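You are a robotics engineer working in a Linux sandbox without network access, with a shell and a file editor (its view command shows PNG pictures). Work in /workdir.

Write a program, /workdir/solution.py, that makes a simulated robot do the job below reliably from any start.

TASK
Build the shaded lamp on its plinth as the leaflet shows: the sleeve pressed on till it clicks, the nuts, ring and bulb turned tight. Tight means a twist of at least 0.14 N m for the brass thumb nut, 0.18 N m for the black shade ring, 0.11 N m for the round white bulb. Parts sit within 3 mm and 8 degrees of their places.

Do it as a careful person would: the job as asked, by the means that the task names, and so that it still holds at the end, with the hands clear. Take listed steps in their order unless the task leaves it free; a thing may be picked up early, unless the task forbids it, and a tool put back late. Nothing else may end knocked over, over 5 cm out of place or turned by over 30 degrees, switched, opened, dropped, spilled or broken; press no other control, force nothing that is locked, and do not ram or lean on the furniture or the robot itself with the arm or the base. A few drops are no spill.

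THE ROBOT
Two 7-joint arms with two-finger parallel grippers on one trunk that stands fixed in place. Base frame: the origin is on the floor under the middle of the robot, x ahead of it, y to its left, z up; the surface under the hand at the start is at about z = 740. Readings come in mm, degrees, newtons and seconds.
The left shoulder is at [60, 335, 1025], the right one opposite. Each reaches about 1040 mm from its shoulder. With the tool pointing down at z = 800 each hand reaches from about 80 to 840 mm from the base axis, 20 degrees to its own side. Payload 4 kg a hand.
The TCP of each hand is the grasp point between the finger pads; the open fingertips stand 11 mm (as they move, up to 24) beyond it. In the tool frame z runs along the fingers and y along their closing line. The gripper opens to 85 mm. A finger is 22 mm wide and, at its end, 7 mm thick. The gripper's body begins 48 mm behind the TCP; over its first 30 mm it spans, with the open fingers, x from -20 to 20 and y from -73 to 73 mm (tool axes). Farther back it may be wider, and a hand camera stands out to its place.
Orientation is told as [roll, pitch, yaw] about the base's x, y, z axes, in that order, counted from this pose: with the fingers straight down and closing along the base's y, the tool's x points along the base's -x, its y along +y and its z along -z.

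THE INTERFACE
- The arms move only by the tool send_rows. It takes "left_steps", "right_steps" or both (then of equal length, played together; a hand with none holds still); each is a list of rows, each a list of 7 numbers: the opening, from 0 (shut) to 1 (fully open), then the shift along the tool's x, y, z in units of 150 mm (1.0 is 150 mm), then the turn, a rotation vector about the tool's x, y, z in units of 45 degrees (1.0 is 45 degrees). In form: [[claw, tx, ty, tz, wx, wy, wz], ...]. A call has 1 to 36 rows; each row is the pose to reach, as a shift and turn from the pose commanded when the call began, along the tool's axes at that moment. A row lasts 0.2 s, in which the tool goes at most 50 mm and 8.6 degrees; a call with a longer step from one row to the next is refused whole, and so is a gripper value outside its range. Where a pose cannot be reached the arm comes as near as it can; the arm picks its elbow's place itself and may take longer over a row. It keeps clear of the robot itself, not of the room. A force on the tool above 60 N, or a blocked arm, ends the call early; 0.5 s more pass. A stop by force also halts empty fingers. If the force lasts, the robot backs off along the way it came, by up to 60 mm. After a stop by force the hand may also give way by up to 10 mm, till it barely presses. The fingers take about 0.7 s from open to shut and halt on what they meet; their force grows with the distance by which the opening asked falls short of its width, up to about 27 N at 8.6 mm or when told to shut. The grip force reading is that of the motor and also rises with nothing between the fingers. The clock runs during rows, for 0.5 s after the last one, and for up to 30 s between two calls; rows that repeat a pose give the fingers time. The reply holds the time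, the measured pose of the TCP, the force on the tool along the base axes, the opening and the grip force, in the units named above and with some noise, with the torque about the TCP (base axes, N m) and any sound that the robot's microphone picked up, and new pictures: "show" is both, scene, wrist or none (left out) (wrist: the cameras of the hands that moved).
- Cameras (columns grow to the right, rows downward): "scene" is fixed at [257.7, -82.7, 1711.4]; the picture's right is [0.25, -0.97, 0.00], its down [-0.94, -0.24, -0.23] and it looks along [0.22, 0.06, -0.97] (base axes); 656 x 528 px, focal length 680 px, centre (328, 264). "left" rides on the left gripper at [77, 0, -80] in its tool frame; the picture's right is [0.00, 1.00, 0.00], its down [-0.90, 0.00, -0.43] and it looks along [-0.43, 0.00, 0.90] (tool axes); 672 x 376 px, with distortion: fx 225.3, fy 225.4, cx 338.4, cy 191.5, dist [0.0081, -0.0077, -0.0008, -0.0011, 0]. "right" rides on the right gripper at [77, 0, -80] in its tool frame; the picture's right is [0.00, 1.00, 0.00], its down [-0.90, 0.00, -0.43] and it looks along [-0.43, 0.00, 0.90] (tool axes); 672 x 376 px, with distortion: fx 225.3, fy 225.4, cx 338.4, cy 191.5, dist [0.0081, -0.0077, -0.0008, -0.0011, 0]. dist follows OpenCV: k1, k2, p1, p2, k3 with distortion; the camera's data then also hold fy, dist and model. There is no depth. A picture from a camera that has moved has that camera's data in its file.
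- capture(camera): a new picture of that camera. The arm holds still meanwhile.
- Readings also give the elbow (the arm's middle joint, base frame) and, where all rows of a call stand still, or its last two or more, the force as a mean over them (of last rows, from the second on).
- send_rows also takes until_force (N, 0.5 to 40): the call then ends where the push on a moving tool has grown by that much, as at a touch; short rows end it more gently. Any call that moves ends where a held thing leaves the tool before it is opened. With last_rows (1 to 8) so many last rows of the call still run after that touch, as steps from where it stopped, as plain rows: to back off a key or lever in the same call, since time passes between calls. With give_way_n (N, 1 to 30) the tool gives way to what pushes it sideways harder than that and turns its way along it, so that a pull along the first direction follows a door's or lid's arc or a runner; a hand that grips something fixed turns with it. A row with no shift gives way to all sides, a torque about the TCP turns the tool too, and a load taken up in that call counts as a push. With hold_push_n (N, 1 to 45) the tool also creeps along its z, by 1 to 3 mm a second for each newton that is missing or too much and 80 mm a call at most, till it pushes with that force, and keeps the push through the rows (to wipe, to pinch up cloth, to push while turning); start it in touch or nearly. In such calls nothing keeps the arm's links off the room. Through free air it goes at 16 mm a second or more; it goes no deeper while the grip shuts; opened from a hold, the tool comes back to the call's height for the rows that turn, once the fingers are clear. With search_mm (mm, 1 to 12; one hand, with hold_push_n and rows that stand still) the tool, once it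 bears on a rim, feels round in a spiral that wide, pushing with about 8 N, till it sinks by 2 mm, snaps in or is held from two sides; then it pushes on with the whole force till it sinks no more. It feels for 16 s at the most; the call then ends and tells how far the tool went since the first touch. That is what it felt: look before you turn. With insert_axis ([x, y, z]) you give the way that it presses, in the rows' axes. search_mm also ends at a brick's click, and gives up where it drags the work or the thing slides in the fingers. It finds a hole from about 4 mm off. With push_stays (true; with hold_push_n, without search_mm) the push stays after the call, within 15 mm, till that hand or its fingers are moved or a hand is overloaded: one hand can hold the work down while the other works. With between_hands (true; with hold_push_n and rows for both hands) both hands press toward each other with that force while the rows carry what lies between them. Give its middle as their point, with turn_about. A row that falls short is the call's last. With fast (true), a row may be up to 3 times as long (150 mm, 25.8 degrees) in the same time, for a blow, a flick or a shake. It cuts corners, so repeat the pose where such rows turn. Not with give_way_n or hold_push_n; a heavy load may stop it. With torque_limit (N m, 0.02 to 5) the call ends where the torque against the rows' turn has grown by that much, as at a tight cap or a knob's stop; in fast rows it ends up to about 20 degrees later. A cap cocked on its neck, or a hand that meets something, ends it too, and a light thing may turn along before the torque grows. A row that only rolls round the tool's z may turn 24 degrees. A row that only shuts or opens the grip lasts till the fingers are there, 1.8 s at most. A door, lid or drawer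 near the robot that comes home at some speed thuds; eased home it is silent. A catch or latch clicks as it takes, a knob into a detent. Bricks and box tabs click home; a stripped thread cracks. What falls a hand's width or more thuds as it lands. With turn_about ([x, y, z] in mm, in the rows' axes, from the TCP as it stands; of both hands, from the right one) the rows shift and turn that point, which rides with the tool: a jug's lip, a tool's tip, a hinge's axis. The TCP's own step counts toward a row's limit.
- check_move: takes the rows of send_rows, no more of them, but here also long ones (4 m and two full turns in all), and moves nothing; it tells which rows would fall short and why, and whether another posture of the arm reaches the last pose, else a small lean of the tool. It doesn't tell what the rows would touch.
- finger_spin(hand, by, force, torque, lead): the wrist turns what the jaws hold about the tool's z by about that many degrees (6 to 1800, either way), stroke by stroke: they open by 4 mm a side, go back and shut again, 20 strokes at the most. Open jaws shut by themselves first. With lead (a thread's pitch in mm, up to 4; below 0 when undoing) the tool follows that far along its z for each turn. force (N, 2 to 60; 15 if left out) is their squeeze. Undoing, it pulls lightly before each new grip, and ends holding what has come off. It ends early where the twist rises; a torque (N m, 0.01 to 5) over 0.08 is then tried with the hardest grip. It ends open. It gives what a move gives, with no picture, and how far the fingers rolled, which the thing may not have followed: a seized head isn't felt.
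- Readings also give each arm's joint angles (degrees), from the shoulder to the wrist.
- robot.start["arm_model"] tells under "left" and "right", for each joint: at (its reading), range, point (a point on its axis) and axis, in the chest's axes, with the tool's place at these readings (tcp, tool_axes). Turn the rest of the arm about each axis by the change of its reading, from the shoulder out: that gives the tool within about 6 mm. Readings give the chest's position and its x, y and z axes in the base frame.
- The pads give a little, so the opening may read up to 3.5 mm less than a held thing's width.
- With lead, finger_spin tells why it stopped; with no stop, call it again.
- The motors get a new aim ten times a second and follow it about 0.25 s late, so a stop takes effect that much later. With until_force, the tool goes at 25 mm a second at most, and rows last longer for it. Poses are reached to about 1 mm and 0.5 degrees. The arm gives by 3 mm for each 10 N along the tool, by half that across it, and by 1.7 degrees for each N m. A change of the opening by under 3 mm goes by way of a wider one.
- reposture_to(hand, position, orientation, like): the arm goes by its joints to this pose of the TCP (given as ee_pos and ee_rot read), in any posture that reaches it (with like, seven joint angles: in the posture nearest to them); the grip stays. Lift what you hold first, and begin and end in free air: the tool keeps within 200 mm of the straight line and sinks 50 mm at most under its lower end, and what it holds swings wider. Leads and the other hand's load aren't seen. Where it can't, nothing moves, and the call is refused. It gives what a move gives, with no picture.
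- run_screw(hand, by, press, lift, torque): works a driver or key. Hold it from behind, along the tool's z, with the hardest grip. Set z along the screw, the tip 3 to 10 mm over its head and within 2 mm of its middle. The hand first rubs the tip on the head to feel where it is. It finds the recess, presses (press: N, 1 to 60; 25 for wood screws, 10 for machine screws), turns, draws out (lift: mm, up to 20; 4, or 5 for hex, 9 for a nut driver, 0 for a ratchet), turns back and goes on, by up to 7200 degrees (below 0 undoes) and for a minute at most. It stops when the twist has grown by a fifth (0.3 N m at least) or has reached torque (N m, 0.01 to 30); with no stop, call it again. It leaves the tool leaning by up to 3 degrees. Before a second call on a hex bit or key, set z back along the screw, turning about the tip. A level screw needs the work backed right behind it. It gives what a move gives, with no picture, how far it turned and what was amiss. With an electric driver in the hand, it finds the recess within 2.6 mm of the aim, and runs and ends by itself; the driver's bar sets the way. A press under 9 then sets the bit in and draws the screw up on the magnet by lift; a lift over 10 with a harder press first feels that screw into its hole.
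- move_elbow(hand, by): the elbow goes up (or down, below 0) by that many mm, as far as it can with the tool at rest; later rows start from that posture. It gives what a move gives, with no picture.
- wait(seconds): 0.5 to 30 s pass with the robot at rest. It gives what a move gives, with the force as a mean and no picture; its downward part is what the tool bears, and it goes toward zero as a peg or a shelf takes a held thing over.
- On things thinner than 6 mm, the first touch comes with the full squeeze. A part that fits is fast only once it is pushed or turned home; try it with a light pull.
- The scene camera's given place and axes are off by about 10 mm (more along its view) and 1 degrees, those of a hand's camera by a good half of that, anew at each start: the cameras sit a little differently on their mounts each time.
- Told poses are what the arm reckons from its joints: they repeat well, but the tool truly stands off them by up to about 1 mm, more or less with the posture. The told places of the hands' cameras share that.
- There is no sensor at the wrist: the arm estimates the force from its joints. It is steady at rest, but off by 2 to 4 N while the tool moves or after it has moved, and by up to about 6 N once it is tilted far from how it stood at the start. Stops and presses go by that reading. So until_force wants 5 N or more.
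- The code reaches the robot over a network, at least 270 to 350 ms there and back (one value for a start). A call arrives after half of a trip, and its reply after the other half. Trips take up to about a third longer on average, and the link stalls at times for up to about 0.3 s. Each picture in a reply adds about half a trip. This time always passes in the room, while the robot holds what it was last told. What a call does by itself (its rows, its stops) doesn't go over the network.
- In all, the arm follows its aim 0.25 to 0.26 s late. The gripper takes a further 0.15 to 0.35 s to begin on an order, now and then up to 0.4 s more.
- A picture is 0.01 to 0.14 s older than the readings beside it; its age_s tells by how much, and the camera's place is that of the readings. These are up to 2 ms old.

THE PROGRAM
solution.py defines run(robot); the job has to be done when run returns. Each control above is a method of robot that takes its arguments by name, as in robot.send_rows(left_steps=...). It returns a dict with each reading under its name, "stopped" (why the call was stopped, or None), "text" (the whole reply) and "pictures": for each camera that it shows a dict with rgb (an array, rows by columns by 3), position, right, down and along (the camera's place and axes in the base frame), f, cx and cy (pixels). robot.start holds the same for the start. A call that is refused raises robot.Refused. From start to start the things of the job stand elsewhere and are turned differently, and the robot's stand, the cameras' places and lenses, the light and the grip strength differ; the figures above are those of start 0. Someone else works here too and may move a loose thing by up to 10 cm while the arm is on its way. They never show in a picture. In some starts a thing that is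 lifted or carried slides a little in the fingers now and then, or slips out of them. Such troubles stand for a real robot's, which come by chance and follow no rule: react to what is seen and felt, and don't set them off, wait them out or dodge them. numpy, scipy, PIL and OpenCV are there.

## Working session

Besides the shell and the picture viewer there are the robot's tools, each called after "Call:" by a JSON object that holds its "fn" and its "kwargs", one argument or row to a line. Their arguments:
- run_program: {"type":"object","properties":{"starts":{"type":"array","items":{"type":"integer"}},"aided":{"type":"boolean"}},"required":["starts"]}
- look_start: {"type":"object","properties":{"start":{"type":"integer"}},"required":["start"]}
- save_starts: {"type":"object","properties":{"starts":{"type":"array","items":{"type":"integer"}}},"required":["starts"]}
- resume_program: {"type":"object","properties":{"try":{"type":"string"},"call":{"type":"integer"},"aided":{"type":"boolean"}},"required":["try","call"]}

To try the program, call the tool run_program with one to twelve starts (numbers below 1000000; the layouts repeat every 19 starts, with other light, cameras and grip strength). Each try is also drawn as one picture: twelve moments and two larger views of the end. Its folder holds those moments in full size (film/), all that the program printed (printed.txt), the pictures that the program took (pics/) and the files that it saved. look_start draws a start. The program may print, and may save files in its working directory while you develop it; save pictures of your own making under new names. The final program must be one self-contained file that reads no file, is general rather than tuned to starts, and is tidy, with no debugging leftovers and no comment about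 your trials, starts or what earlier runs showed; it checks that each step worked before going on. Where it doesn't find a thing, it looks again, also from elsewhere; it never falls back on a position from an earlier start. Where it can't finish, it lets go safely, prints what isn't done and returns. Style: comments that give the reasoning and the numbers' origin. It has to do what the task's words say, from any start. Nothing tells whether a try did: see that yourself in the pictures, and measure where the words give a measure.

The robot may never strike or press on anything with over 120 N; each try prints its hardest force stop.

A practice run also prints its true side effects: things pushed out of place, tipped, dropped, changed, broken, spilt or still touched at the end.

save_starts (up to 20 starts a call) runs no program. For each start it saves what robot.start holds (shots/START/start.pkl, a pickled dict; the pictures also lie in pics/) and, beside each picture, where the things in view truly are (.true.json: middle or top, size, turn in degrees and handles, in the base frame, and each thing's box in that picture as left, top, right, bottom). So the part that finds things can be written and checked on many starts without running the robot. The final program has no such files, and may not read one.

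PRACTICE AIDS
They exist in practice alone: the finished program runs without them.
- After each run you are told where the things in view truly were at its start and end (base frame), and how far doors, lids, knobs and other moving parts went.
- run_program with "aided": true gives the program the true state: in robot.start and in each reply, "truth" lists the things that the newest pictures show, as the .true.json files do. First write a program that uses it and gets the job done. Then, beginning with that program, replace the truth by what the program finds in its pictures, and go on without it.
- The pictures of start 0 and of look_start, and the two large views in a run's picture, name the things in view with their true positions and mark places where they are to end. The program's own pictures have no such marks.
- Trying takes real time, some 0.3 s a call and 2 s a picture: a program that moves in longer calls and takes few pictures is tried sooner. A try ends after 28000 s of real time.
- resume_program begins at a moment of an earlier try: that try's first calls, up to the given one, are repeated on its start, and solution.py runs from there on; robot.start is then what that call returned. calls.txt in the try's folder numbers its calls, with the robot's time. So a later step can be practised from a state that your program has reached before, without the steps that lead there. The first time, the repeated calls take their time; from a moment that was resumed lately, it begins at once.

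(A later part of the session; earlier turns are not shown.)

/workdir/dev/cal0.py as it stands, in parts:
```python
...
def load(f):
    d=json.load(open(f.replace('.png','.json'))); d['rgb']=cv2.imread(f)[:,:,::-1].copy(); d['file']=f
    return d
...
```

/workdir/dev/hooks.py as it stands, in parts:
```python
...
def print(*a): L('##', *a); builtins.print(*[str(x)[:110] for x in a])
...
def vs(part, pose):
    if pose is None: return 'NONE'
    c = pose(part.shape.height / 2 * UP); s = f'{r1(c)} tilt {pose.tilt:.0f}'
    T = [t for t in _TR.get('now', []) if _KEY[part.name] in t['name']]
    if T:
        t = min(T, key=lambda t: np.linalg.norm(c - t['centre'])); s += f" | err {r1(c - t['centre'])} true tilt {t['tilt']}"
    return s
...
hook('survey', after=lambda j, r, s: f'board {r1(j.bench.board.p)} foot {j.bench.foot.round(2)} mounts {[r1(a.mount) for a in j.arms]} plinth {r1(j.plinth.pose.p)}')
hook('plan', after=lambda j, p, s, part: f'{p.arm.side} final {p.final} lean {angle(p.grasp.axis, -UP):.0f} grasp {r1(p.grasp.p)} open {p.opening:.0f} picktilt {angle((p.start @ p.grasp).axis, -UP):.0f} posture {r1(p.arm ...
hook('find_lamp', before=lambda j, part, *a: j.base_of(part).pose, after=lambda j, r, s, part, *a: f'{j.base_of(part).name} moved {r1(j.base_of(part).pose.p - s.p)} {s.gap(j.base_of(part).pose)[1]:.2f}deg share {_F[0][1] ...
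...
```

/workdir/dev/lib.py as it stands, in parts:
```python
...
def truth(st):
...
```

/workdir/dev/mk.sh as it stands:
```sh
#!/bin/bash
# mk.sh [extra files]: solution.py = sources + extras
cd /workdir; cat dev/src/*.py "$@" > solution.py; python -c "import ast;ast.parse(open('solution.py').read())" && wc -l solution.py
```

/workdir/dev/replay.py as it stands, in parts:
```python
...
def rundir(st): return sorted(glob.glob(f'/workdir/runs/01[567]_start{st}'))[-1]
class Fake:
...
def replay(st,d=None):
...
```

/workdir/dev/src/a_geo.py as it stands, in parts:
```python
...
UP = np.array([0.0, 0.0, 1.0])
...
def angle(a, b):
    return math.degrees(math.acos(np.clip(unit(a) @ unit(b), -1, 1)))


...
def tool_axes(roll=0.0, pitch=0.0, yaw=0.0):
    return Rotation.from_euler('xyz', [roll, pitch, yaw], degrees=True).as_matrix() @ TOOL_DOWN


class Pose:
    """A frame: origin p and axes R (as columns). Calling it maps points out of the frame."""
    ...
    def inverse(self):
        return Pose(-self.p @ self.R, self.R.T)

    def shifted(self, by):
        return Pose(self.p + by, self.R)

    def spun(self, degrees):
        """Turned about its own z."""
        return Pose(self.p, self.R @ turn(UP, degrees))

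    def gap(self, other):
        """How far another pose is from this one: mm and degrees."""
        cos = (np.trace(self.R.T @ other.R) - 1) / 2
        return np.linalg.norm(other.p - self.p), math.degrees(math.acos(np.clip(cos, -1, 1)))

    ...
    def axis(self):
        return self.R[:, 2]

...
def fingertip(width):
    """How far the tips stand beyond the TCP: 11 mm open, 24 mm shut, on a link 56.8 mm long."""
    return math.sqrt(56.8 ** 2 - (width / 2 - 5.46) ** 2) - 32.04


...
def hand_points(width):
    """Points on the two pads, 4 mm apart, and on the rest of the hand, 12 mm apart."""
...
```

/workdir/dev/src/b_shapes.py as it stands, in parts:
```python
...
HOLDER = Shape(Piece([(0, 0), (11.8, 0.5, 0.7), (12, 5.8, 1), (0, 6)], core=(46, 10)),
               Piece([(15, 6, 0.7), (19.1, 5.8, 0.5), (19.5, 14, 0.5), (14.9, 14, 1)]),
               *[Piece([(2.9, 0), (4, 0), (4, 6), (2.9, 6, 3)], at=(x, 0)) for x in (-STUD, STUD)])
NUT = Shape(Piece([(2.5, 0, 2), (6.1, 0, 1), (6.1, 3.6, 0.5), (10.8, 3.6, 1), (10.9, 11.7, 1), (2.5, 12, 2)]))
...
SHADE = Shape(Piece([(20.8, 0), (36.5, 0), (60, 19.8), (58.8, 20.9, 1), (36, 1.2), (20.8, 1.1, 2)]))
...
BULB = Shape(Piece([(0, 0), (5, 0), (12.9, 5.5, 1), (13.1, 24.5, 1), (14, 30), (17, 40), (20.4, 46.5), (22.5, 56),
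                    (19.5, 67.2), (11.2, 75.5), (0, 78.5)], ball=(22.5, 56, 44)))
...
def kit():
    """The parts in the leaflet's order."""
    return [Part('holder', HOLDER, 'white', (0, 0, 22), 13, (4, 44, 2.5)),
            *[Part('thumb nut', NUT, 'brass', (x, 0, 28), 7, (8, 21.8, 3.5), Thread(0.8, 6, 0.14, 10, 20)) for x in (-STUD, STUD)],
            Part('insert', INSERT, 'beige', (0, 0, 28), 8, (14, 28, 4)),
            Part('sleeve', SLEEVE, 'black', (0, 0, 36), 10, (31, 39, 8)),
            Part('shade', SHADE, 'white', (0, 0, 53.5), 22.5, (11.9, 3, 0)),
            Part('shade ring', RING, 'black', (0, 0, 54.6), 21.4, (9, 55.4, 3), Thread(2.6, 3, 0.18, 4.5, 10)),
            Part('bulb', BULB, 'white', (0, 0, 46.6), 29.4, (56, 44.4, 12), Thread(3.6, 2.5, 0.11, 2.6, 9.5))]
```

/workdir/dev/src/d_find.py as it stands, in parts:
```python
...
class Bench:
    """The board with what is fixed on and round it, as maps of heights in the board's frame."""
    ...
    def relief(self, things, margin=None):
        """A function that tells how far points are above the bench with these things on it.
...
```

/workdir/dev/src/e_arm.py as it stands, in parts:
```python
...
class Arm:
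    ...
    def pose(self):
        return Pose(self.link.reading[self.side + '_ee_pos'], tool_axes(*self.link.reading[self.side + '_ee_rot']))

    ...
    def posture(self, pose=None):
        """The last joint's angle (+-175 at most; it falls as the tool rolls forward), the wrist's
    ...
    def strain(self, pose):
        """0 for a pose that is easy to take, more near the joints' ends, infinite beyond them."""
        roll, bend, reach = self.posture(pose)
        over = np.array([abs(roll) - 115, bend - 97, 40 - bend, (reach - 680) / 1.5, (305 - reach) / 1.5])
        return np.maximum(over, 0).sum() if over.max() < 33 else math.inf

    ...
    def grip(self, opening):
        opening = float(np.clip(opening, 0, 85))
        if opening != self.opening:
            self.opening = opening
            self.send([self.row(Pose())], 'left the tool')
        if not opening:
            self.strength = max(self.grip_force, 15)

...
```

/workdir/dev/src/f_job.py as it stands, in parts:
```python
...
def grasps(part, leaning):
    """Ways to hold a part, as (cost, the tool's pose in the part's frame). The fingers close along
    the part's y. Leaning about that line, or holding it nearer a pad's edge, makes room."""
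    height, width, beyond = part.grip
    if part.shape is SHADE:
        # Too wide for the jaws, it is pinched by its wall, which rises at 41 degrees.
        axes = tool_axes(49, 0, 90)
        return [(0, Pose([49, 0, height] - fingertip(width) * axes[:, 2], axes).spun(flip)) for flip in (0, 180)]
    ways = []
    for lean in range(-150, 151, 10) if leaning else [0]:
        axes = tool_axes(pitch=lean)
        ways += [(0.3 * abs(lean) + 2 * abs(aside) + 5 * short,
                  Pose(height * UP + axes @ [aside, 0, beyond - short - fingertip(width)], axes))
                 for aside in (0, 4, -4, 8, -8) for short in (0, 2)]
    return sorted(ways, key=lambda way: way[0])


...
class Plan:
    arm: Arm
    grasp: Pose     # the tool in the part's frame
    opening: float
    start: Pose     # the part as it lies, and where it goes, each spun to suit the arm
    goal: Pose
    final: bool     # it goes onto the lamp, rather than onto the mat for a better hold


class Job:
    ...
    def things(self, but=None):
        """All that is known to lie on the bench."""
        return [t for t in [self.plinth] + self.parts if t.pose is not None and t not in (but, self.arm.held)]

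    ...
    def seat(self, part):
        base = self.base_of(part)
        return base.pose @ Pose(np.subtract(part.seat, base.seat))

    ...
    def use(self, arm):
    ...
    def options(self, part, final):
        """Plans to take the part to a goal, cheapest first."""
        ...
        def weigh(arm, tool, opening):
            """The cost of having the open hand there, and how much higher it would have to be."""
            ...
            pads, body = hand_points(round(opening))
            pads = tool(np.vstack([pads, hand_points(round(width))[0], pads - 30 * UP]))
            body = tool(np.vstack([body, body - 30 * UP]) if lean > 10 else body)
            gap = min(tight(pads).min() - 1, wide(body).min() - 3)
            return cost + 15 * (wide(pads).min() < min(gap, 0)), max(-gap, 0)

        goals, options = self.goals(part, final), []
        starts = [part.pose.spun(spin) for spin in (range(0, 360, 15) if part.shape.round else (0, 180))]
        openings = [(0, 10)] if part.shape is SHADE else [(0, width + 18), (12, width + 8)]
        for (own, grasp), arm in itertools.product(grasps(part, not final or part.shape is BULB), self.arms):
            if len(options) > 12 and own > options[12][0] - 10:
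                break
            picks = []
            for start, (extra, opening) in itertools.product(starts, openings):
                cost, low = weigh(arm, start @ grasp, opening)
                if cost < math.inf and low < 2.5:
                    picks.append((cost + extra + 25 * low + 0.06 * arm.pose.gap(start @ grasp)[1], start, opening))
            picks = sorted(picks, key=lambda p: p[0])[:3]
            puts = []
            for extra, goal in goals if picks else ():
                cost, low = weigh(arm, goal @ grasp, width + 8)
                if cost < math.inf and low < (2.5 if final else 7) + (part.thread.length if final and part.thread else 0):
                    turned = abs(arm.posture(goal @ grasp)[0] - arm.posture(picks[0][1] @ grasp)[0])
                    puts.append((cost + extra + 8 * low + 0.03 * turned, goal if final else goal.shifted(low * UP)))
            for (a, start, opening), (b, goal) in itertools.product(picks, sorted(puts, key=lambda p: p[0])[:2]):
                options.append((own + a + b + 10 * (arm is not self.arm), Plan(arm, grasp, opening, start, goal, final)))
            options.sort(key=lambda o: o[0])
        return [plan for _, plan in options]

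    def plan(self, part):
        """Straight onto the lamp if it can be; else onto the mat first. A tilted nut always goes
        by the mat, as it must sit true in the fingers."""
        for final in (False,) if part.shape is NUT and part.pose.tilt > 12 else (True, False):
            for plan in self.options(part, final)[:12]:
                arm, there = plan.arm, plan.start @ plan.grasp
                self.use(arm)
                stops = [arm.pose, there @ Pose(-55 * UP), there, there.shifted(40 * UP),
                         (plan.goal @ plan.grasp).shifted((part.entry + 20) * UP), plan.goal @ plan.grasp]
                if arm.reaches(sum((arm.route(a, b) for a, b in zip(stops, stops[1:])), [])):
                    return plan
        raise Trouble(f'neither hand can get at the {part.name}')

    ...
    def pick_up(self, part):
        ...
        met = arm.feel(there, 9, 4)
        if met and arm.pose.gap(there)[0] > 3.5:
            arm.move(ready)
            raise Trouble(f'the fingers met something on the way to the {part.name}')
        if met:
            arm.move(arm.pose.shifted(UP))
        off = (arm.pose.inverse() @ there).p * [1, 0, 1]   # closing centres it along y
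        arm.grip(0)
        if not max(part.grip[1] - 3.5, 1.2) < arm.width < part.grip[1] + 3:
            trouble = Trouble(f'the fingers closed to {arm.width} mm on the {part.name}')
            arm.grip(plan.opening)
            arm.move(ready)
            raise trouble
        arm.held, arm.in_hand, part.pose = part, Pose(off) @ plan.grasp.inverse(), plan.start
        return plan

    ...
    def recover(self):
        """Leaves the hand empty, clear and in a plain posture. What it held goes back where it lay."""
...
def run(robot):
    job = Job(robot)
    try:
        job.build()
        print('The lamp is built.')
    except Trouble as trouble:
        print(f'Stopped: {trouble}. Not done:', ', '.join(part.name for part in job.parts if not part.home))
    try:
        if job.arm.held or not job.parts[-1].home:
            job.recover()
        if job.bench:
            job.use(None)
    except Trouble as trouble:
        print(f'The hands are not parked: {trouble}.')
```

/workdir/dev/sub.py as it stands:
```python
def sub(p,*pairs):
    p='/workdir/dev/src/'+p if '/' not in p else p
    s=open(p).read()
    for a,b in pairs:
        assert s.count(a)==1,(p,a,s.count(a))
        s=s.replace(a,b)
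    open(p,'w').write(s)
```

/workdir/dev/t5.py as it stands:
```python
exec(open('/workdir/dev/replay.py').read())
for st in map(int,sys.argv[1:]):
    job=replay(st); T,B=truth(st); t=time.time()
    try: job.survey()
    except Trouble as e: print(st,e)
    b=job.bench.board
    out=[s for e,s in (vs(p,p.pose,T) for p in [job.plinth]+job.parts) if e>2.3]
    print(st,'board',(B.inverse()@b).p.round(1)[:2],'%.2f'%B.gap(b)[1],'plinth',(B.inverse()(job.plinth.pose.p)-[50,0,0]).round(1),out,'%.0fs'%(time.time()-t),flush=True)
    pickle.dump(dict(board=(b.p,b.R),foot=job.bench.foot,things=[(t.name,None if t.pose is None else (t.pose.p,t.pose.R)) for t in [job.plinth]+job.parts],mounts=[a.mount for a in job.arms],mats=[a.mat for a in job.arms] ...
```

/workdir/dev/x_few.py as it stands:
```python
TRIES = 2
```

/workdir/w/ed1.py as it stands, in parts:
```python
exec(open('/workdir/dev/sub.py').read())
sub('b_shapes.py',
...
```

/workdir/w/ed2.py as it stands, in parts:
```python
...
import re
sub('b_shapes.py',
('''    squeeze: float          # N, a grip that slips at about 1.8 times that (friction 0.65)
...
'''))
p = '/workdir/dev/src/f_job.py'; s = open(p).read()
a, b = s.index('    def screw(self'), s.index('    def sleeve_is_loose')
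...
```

```bash
cd /workdir; cat > dev/t6.py <<'EOF'
exec(open('/workdir/dev/replay.py').read())
def loadjob(st):
    job=Job(Fake(rundir(st))); s=pickle.load(open(f'/workdir/w/survey{st}.pkl','rb')); b=Pose(*s['board'])
    y=np.linspace(-100,100,40); job.bench=Bench(b,b(np.c_[s['foot'][0]+s['foot'][1]*y+50*math.tan(math.radians(36)),y,0*y+50]))
    for t,(n,p) in zip([job.plinth]+job.parts,s['things']): t.pose=None if p is None else Pose(*p)
    for a in job.arms:
        a.link.reading[a.side+'_ee_pos']=a.rest.p; a.link.reading[a.side+'_ee_rot']=[0,0,70*a.out]
    return job
def desc(p):
    return f"{p.arm.side[0]} {'F' if p.final else 'mat'} lean{angle(p.grasp.axis,-UP):.0f} pt{angle((p.start@p.grasp).axis,-UP):.0f} o{p.opening:.0f} s{p.arm.strain(p.start@p.grasp):.0f}/{p.arm.strain(p.goal@p.grasp):.0f}"+('' if p.final else f' gt{p.goal.tilt:.0f}')
if __name__=='__main__':
  for st in map(int,sys.argv[1:]):
    job=loadjob(st); out=[]; t0=time.time()
    for part in job.parts:
        if part.pose is None: out.append(part.name+' UNKNOWN')
        else:
          s=f'{part.name}({part.pose.tilt:.0f}):'
          for k in range(4):
            for final in (False,) if part.shape is NUT and part.pose.tilt>12 else (True,False):
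                o=job.options(part,final)
                if o: break
            if not o: s+=' NONE'; break
            p=o[0]; job.arm=p.arm; s+=' '+desc(p)+f' n{len(o)};'
            if p.final: break
            part.pose=p.goal if p.goal.tilt>20 else Pose([*p.goal.p[:2],752],job.bench.board.R)
          if not (k==0 and o and p.final and angle(p.grasp.axis,-UP)<1 and len(o)>5): out.append(s)
        part.pose=job.seat(part); part.home=True
    print(st,st%19,'plinth',job.plinth.pose.p[:2].round(),'%.0fs'%(time.time()-t0),*['\n    '+x for x in out],flush=True)
EOF
(python dev/t6.py $(seq 114 123) > w/o1.txt 2>&1 &  python dev/t6.py $(seq 124 132) > w/o2.txt 2>&1; wait); cat w/o1.txt w/o2.txt
```

```text
114 0 plinth [575. -40.] 1s 
    shade(0): l F lean49 pt49 o10 s0/0 n16;
115 1 plinth [425. -40.] 1s 
    shade(0): r F lean49 pt49 o10 s0/0 n12;
116 2 plinth [425. -91.] 1s 
    shade(0): l F lean49 pt49 o10 s0/0 n12; 
    bulb(0): l F lean10 pt10 o62 s0/0 n36;
117 3 plinth [526.  60.] 1s 
    shade(0): r F lean49 pt49 o10 s0/0 n20;
118 4 plinth [425.  60.] 5s 
    thumb nut(90): r mat lean50 pt40 o40 s0/1 gt15 n308; r F lean0 pt0 o40 s0/0 n24; 
    shade(0): r F lean49 pt49 o10 s0/0 n8;
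119 5 plinth [525. -40.] 3s 
    thumb nut(94): r mat lean50 pt47 o40 s0/1 gt15 n57; r F lean0 pt0 o40 s0/0 n24; 
    shade(0): r F lean49 pt49 o10 s0/0 n12;
120 6 plinth [474.  60.] 1s 
    shade(0): l F lean49 pt49 o10 s0/0 n16;
121 7 plinth [524.  60.] 4s 
    holder(0): NONE 
    thumb nut(64): l mat lean60 pt14 o40 s15/0 gt15 n68; l F lean0 pt0 o40 s0/0 n18; 
    shade(0): l F lean49 pt49 o10 s0/0 n16;
122 8 plinth [525. -40.] 3s 
    insert(177): NONE 
    shade(0): l F lean49 pt49 o10 s0/0 n8;
123 9 plinth [575.  10.] 1s 
    shade(0): r F lean49 pt49 o10 s0/0 n16;
124 10 plinth [612.  60.] 4s 
    thumb nut(59): l mat lean50 pt15 o30 s0/1 gt15 n94; l F lean0 pt0 o40 s0/0 n18; 
    shade(0): l F lean49 pt49 o10 s0/0 n12;
125 11 plinth [425. 110.] 9s 
    thumb nut(116): r mat lean90 pt26 o40 s0/0 gt90 n364; r mat lean50 pt40 o40 s20/0 gt15 n312; r F lean0 pt0 o40 s0/0 n24; 
    shade(0): r F lean49 pt49 o10 s0/0 n4;
126 12 plinth [425.  61.] 8s 
    thumb nut(179): r mat lean140 pt41 o40 s0/0 gt100 n144; r mat lean40 pt60 o40 s27/0 gt15 n214; r F lean0 pt0 o40 s0/0 n24; 
    shade(0): r F lean49 pt49 o10 s0/0 n20;
127 13 plinth [525.  60.] 5s 
    thumb nut(53): r mat lean50 pt24 o30 s2/0 gt15 n278; r F lean0 pt0 o40 s0/0 n24; 
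    shade(0): r F lean49 pt49 o10 s0/0 n16;
128 14 plinth [576. -40.] 1s 
    shade(0): NONE
129 15 plinth [425. -40.] 1s 
    shade(0): r F lean49 pt49 o10 s0/0 n16;
130 16 plinth [525.  11.] 12s 
    thumb nut(0): l mat lean40 pt40 o40 s0/0 gt0 n82; l F lean0 pt0 o40 s0/0 n18; 
    thumb nut(43): l mat lean40 pt10 o40 s0/0 gt0 n660; l F lean0 pt0 o40 s0/0 n18; 
    shade(0): l F lean49 pt49 o10 s0/0 n16;
131 17 plinth [426. -40.] 11s 
    thumb nut(41): r mat lean0 pt41 o30 s0/3 gt0 n534; r F lean0 pt0 o40 s3/0 n24; 
    thumb nut(88): l mat lean50 pt41 o40 s8/0 gt15 n118; l F lean0 pt0 o40 s0/0 n18; 
    shade(0): r F lean49 pt49 o10 s0/0 n16;
132 18 plinth [475. -89.] 1s 
    shade(0): l F lean49 pt49 o10 s0/0 n8;
```

```bash
cd /workdir; cat > w/q.py <<'EOF'
__name__='x'
exec(open('/workdir/dev/t6.py').read())
for st in (121,122,128):
    job=loadjob(st); b=job.bench.board; print(st,'board',b.p.round(),'yaw',round(math.degrees(math.atan2(b.R[1,0],b.R[0,0])),1),'foot',job.bench.foot.round(2))
    T,B=truth(st)
    for t in job.parts: print('  ',t.name,b.inverse()(t.pose.p).round(),round(t.pose.tilt), round(math.degrees(math.atan2(t.pose.R[1,0],t.pose.R[0,0]))), vs(t,t.pose,T)[1])
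ims=[]
for st in (7,8,14):
    im=cv2.imread(f'/workdir/shots/{st}/pics/000_scene.png'); ims.append(im)
cv2.imwrite('/workdir/w/a.png',np.hstack(ims))
EOF
python w/q.py; ls shots/7/pics
```

```text
121 board [474.  59. 740.] yaw 0.0 foot [1.5775e+02 7.0000e-02]
   holder [ 38. 112.  12.] 0 -180 holder err [-1.2 -0.1 -0.1] tilt 0/0
   thumb nut [-109.  219.   13.] 0 0 thumb nut err [-1.1 -0.2  0.6] tilt 0/0
   thumb nut [127.  57.   8.] 64 -1 thumb nut err [-0.7 -0.7  0.4] tilt 64/68
   insert [-141.   88.    1.] 0 0 insert err [-1.  -0.3  1.5] tilt 0/0
   sleeve [-89. 151.  13.] 0 0 sleeve err [-1.  -0.3  0.8] tilt 0/0
   shade [  72. -216.   12.] 0 0 shade err [-0.5 -0.7 -0.1] tilt 0/0
   shade ring [-114. -180.   13.] 0 0 shade ring err [-1.  -0.3  1.5] tilt 0/0
   bulb [-72. -30.  13.] 0 0 bulb err [-0.8 -0.4  1.2] tilt 0/0
122 board [475. -40. 740.] yaw -0.0 foot [1.3958e+02 1.0000e-02]
   holder [ 79. 156.  12.] 0 72 holder err [-0.4  1.  -0.4] tilt 0/0
   thumb nut [-87. 157.  11.] 0 0 thumb nut err [-0.6  0.9 -1.2] tilt 0/0
   thumb nut [-141.  213.    0.] 5 108 thumb nut err [0.2 0.4 0.3] tilt 5/0
   insert [ -68. -216.   34.] 177 -138 insert err [  66.7 -484.1   10.7] tilt 177/31
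   sleeve [-97.  80.  11.] 0 0 sleeve err [-0.7  0.7 -1. ] tilt 0/0
   shade [  68. -156.   12.] 0 0 shade err [-0.5 -0.2 -0.2] tilt 0/0
   shade ring [-130. -248.    9.] 18 -173 shade ring err [ 0.1 -0.2  1. ] tilt 18/17
   bulb [-57. -13.  12.] 0 0 bulb err [-0.3  0.1  0.3] tilt 0/0
128 board [525. -40. 740.] yaw 0.0 foot [ 1.5482e+02 -4.0000e-02]
   holder [101. 201.  11.] 0 -83 holder err [ 0.5  0.8 -0.4] tilt 0/0
   thumb nut [  9. 207.  12.] 0 0 thumb nut err [0.6 0.5 0.4] tilt 0/0
   thumb nut [-105.  203.   12.] 0 0 thumb nut err [0.6 0.5 0.4] tilt 0/0
   insert [ 27. 129.  13.] 0 0 insert err [0.5 0.7 0.9] tilt 0/0
   sleeve [-57. 144.  13.] 0 0 sleeve err [0.6 0.6 0.4] tilt 0/0
   shade [  50. -195.   13.] 0 0 shade err [0.9 0.3 0.2] tilt 0/0
   shade ring [-84.  -0.  13.] 0 0 shade ring err [0.6 0.4 0.8] tilt 0/0
   bulb [-66. -93.  12.] 0 0 bulb err [0.3 0.4 0.5] tilt 0/0
000_left.json
000_left.png
000_left.true.json
000_right.json
000_right.png
000_right.true.json
000_scene.json
000_scene.png
000_scene.true.json
```

View /workdir/w/a.png

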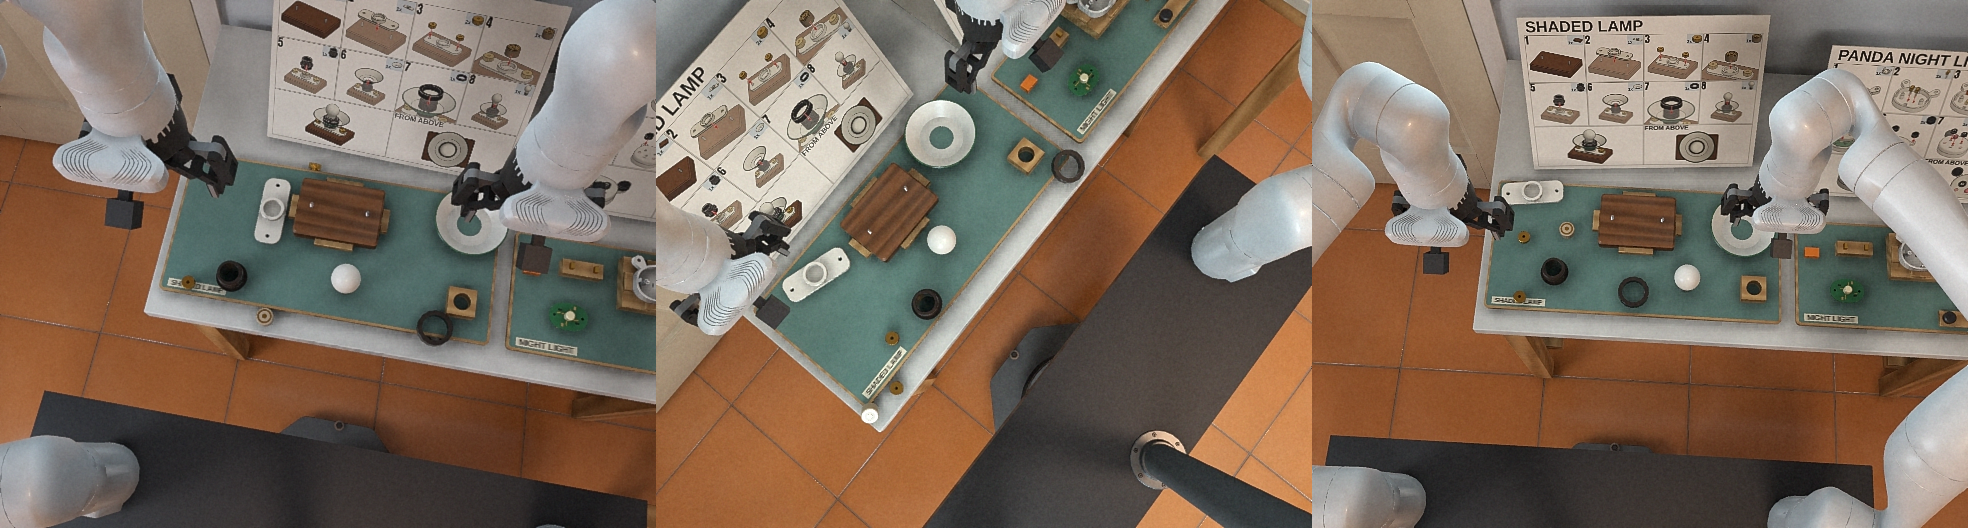

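```bash
cd /workdir; cat > w/q.py <<'EOF'
__name__='x'
exec(open('/workdir/dev/t6.py').read())
job=loadjob(128)
for p in job.parts[:5]: p.pose=job.seat(p); p.home=True
part=job.parts[5]
tight,wide=(job.bench.relief(job.things(part),m) for m in (1.5,7))
for arm in job.arms:
  for gi,(own,grasp) in enumerate(grasps(part,False)):
    for name,base in (('pick',part.pose),('put',job.seat(part))):
      out=[]
      for spin in range(0,360,15):
        tool=base.spun(spin)@grasp
        s=arm.strain(tool); po=arm.posture(tool)
        pads,body=hand_points(10); pads=tool(np.vstack([pads,pads-30*UP])); body=tool(np.vstack([body,body-30*UP]))
        az=math.degrees(math.atan2(-tool.axis[1],-tool.axis[0]))
        if s<1e9 or (arm.side=='right' and gi==0): out.append(f'az{az:.0f}: s{s:.0f} {np.round(po).astype(int).tolist()} pads{tight(pads).min():.0f} body{wide(body).min():.0f}')
      print(arm.side,gi,name,*out,sep='\n   ')
EOF
python w/q.py; python dev/t5.py 122
```

```text
left
   0
   pick
   az75: s0 [-12, 52, 657] pads3 body-16
   az90: s12 [-18, 28, 583] pads3 body-33
   az105: s28 [-60, 12, 520] pads3 body-16
   az120: s31 [-125, 20, 480] pads3 body-24
   az135: s28 [-136, 34, 469] pads3 body-55
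   az150: s24 [-139, 45, 492] pads3 body-54
   az165: s28 [-143, 55, 542] pads3 body-20
left
   0
   put
   az90: s2 [-26, 38, 521] pads16 body65
   az105: s19 [-47, 21, 446] pads19 body64
   az120: s20 [-105, 20, 382] pads29 body59
   az135: s17 [-126, 34, 343] pads34 body61
   az150: s12 [-127, 48, 339] pads34 body71
   az165: s11 [-126, 57, 372] pads39 body58
   az180: s13 [-128, 64, 431] pads45 body58
   az-165: s17 [-132, 72, 505] pads39 body43
   az-150: s20 [-135, 82, 584] pads34 body-3
   az-135: s25 [-140, 94, 661] pads34 body-3
   az60: s0 [-23, 81, 676] pads29 body21
   az75: s0 [-22, 58, 600] pads19 body64
left
   1
   pick
   az105: s33 [120, 12, 520] pads3 body-20
   az120: s20 [55, 20, 480] pads3 body-24
   az135: s6 [44, 34, 469] pads3 body-55
   az150: s0 [41, 45, 492] pads3 body-54
   az165: s0 [37, 55, 542] pads3 body-5
   az-180: s0 [32, 65, 610] pads3 body-5
   az-165: s5 [24, 79, 687] pads3 body-5
left
   1
   put
   az105: s37 [133, 21, 446] pads19 body64
   az120: s20 [75, 20, 382] pads29 body59
   az135: s6 [54, 34, 343] pads34 body61
   az150: s0 [53, 48, 339] pads34 body71
   az165: s0 [54, 57, 372] pads39 body58
   az180: s0 [52, 64, 431] pads45 body35
   az-165: s0 [48, 72, 505] pads39 body33
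   az-150: s0 [45, 82, 584] pads34 body-3
   az-135: s0 [40, 94, 661] pads34 body-3
right
   0
   pick
   az-0: sinf [-100, 136, 824] pads3 body-139
   az15: sinf [-86, 136, 827] pads3 body-95
   az30: sinf [-73, 135, 817] pads3 body-92
   az45: sinf [-60, 132, 794] pads3 body-65
   az60: sinf [-49, 127, 759] pads3 body-21
   az75: s37 [-55, 113, 712] pads3 body-16
   az90: s2 [-59, 99, 655] pads3 body-33
   az105: s0 [-62, 89, 589] pads3 body-16
   az120: s0 [-65, 80, 515] pads3 body-24
   az135: s0 [-70, 74, 437] pads3 body-55
   az150: s0 [-76, 71, 360] pads3 body-54
   az165: s10 [-80, 73, 289] pads3 body-20
   az-180: sinf [-75, 77, 240] pads3 body-18
   az-165: sinf [-60, 69, 229] pads3 body-5
   az-150: s28 [-53, 47, 263] pads3 body-5
   az-135: s13 [-70, 27, 326] pads3 body-15
   az-120: s15 [-116, 26, 401] pads3 body-18
   az-105: s23 [-138, 40, 479] pads3 body-18
   az-90: s28 [-143, 58, 555] pads3 body-18
   az-75: s28 [-143, 76, 625] pads3 body-18
   az-60: s29 [-140, 95, 687] pads3 body-31
   az-45: sinf [-136, 125, 739] pads3 body-90
   az-30: sinf [-125, 130, 780] pads3 body-125
   az-15: sinf [-113, 134, 808] pads3 body-124
right
   0
   put
   az90: sinf [-37, 126, 789] pads16 body65
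   az105: sinf [-33, 116, 732] pads19 body64
   az120: s2 [-46, 99, 666] pads29 body59
   az135: s0 [-50, 87, 592] pads34 body61
   az150: s0 [-53, 77, 514] pads34 body71
   az165: s0 [-57, 70, 436] pads39 body58
   az180: s0 [-60, 64, 365] pads45 body58
   az-165: s0 [-60, 58, 313] pads39 body43
   az-150: s8 [-57, 49, 293] pads34 body-3
   az-135: s6 [-58, 34, 313] pads34 body-3
   az-120: s20 [-87, 20, 366] pads29 body33
   az-105: s36 [-136, 26, 437] pads19 body34
   az-90: sinf [-151, 43, 515] pads16 body65
   az-75: sinf [-153, 62, 593] pads19 body64
   az-60: sinf [-152, 83, 667] pads29 body49
   az-45: sinf [-152, 114, 733] pads34 body27
   az-30: sinf [-143, 126, 790] pads34 body-27
   az-15: sinf [-132, 131, 835] pads39 body-47
   az-0: sinf [-119, 136, 869] pads45 body-48
   az15: sinf [-105, 139, 889] pads39 body-52
   az30: sinf [-90, 140, 896] pads34 body-50
   az45: sinf [-75, 139, 889] pads34 body-23
   az60: sinf [-60, 136, 868] pads29 body21
   az75: sinf [-48, 131, 835] pads19 body64
right
   1
   pick
   az75: s48 [125, 113, 712] pads3 body-16
   az90: s9 [121, 99, 655] pads3 body-33
   az105: s3 [118, 89, 589] pads3 body-20
   az120: s0 [115, 80, 515] pads3 body-24
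   az135: s0 [110, 74, 437] pads3 body-55
   az150: s0 [104, 71, 360] pads3 body-54
   az165: s10 [100, 73, 289] pads3 body-5
   az-150: s40 [127, 47, 263] pads3 body-5
   az-135: s13 [110, 27, 326] pads3 body-15
   az-120: s14 [64, 26, 401] pads3 body-18
   az-105: s0 [42, 40, 479] pads3 body-18
   az-90: s0 [37, 58, 555] pads3 body-18
   az-75: s0 [37, 76, 625] pads3 body-41
   az-60: s5 [40, 95, 687] pads3 body-84
right
   1
   put
   az120: s21 [134, 99, 666] pads29 body59
   az135: s15 [130, 87, 592] pads34 body61
   az150: s12 [127, 77, 514] pads34 body71
   az165: s8 [123, 70, 436] pads39 body58
   az180: s5 [120, 64, 365] pads45 body35
   az-165: s5 [120, 58, 313] pads39 body33
   az-150: s17 [123, 49, 293] pads34 body-3
   az-135: s14 [122, 34, 313] pads34 body-3
   az-120: s20 [93, 20, 366] pads29 body35
   az-105: s14 [44, 26, 437] pads19 body64
   az-90: s0 [29, 43, 515] pads16 body65
   az-75: s0 [27, 62, 593] pads19 body64
   az-60: s0 [28, 83, 667] pads29 body36
122 board [-0.5  0.1] 0.03 plinth [-0.2  0.4  0.2] [] 25s
```

```bash
cd /workdir; free -m | head -2; cat > w/ed3.py <<'EOF'
exec(open('/workdir/dev/sub.py').read())
sub('f_job.py',
('''    """Ways to hold a part, as (cost, the tool's pose in the part's frame). The fingers close along
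    the part's y. Leaning about that line, or holding it nearer a pad's edge, makes room."""
    height, width, beyond = part.grip
    if part.shape is SHADE:
        # Too wide for the jaws, it is pinched by its wall, which rises at 41 degrees.
        axes = tool_axes(49, 0, 90)
        return [(0, Pose([49, 0, height] - fingertip(width) * axes[:, 2], axes).spun(flip)) for flip in (0, 180)]
    ways = []
    for lean in range(-150, 151, 10) if leaning else [0]:
        axes = tool_axes(pitch=lean)
        ways += [(0.3 * abs(lean) + 2 * abs(aside) + 5 * short,
                  Pose(height * UP + axes @ [aside, 0, beyond - short - fingertip(width)], axes))
                 for aside in (0, 4, -4, 8, -8) for short in (0, 2)]
    return sorted(ways, key=lambda way: way[0])
''','''    """Ways to hold a part, as (cost, grasp, hold): the tool's poses in the part's frame as the
    fingers close, and once they have lifted it. They close along the part's y. Leaning about
    that line, or holding the part off its middle, makes room."""
    height, width, beyond = part.grip

    def tool(point, axes, short=0):
        return Pose(point + (beyond - short - fingertip(width)) * axes[:, 2], axes)

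    if part.shape is SHADE:
        # Too wide for the jaws, it is pinched by its wall, which leans by 49 degrees. Where there
        # is no room for so flat a hand, a steeper one tips the shade as it lifts it.
        return [(4 * (49 - lean), *[tool([54, 0, height], tool_axes(a, 0, 90)).spun(flip) for a in (lean, 49)])
                for lean in (49, 41, 33) for flip in (0, 180)]
    ways = []
    for lean, aside, short in itertools.product(range(-150, 151, 10) if leaning else [0],
                                                (0, 15, -15, 30, -30) if part.shape is HOLDER else (0, 4, -4, 8, -8), (0, 2)):
        axes = tool_axes(pitch=lean)
        grasp = tool(height * UP + aside * axes[:, 0], axes, short)
        ways.append((0.3 * abs(lean) + (2 if part.shape.round else 1) * abs(aside) + 5 * short, grasp, grasp))
    return sorted(ways, key=lambda way: way[0])
'''),
('''    grasp: Pose     # the tool in the part's frame
''','''    grasp: Pose
    hold: Pose
'''),
('''        openings = [(0, 10)] if part.shape is SHADE else [(0, width + 18), (12, width + 8)]
        for (own, grasp), arm in itertools.product(grasps(part, not final or part.shape is BULB), self.arms):
            if len(options) > 12 and own > options[12][0] - 10:
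                break
''','''        for (own, grasp, hold), arm in itertools.product(grasps(part, not final or part.shape is BULB), self.arms):
            if len(options) > 12 and own > options[12][0] - 10:
                break
            openings = [(0, 10 + grasp.gap(hold)[1] / 4)] if part.shape is SHADE else [(0, width + 18), (12, width + 8)]
'''),
('weigh(arm, goal @ grasp, width + 8)','weigh(arm, goal @ hold, width + 8)'),
('abs(arm.posture(goal @ grasp)[0]','abs(arm.posture(goal @ hold)[0]'),
('Plan(arm, grasp, opening,','Plan(arm, grasp, hold, opening,'),
('(plan.goal @ plan.grasp).shifted((part.entry + 20) * UP), plan.goal @ plan.grasp]','(plan.goal @ plan.hold).shifted((part.entry + 20) * UP), plan.goal @ plan.hold]'),
('< arm.width < part.grip[1] + 3:','< arm.width < part.grip[1] + 3 + plan.grasp.gap(plan.hold)[1] / 4:'),
('Pose(off) @ plan.grasp.inverse(), plan.start','Pose(off) @ plan.hold.inverse(), plan.start'),
('''        if job.arm.held or not job.parts[-1].home:
            job.recover()
        if job.bench:
            job.use(None)
''','''        if job.bench:
            if not job.parts[-1].home:
                job.recover()
            job.use(None)
'''))
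sub('b_shapes.py',("22.5, (11.9, 3, 0))","22.5, (16.2, 3, 6.6))"))
EOF
python w/ed3.py; sed -i 's/p.goal@p.grasp/p.goal@p.hold/' dev/t6.py; sed -i 's/p.goal @ p.grasp/p.goal @ p.hold/' dev/hooks.py; python dev/t6.py 114 121 122 125 128 130
```

```text
               total        used        free      shared  buff/cache   available
Mem:            3984         334        3554          13         319        3650
114 0 plinth [575. -40.] 1s 
    shade(0): l F lean49 pt49 o10 s0/0 n34;
121 7 plinth [524.  60.] 3s 
    thumb nut(64): l mat lean60 pt14 o40 s15/0 gt15 n68; l F lean0 pt0 o40 s0/0 n18; 
    shade(0): l F lean49 pt49 o10 s0/0 n40;
122 8 plinth [525. -40.] 1s 
    shade(0): l F lean49 pt49 o10 s0/0 n30;
125 11 plinth [425. 110.] 8s 
    thumb nut(116): r mat lean90 pt26 o40 s0/0 gt90 n364; r mat lean50 pt40 o40 s20/0 gt15 n312; r F lean0 pt0 o40 s0/0 n24; 
    shade(0): r F lean49 pt49 o10 s0/0 n28;
128 14 plinth [576. -40.] 1s 
    shade(0): l F lean41 pt41 o12 s0/0 n46;
130 16 plinth [525.  11.] 12s 
    thumb nut(0): l mat lean40 pt40 o40 s0/0 gt0 n82; l F lean0 pt0 o40 s0/0 n18; 
    thumb nut(43): l mat lean40 pt10 o40 s0/0 gt0 n660; l F lean0 pt0 o40 s0/0 n18; 
    shade(0): l F lean49 pt49 o10 s0/0 n40;
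```

```bash
cd /workdir; echo "TRIES = 3" > dev/x_few.py; dev/mk.sh dev/hooks.py dev/x_few.py
```

```text
1662 solution.py
```

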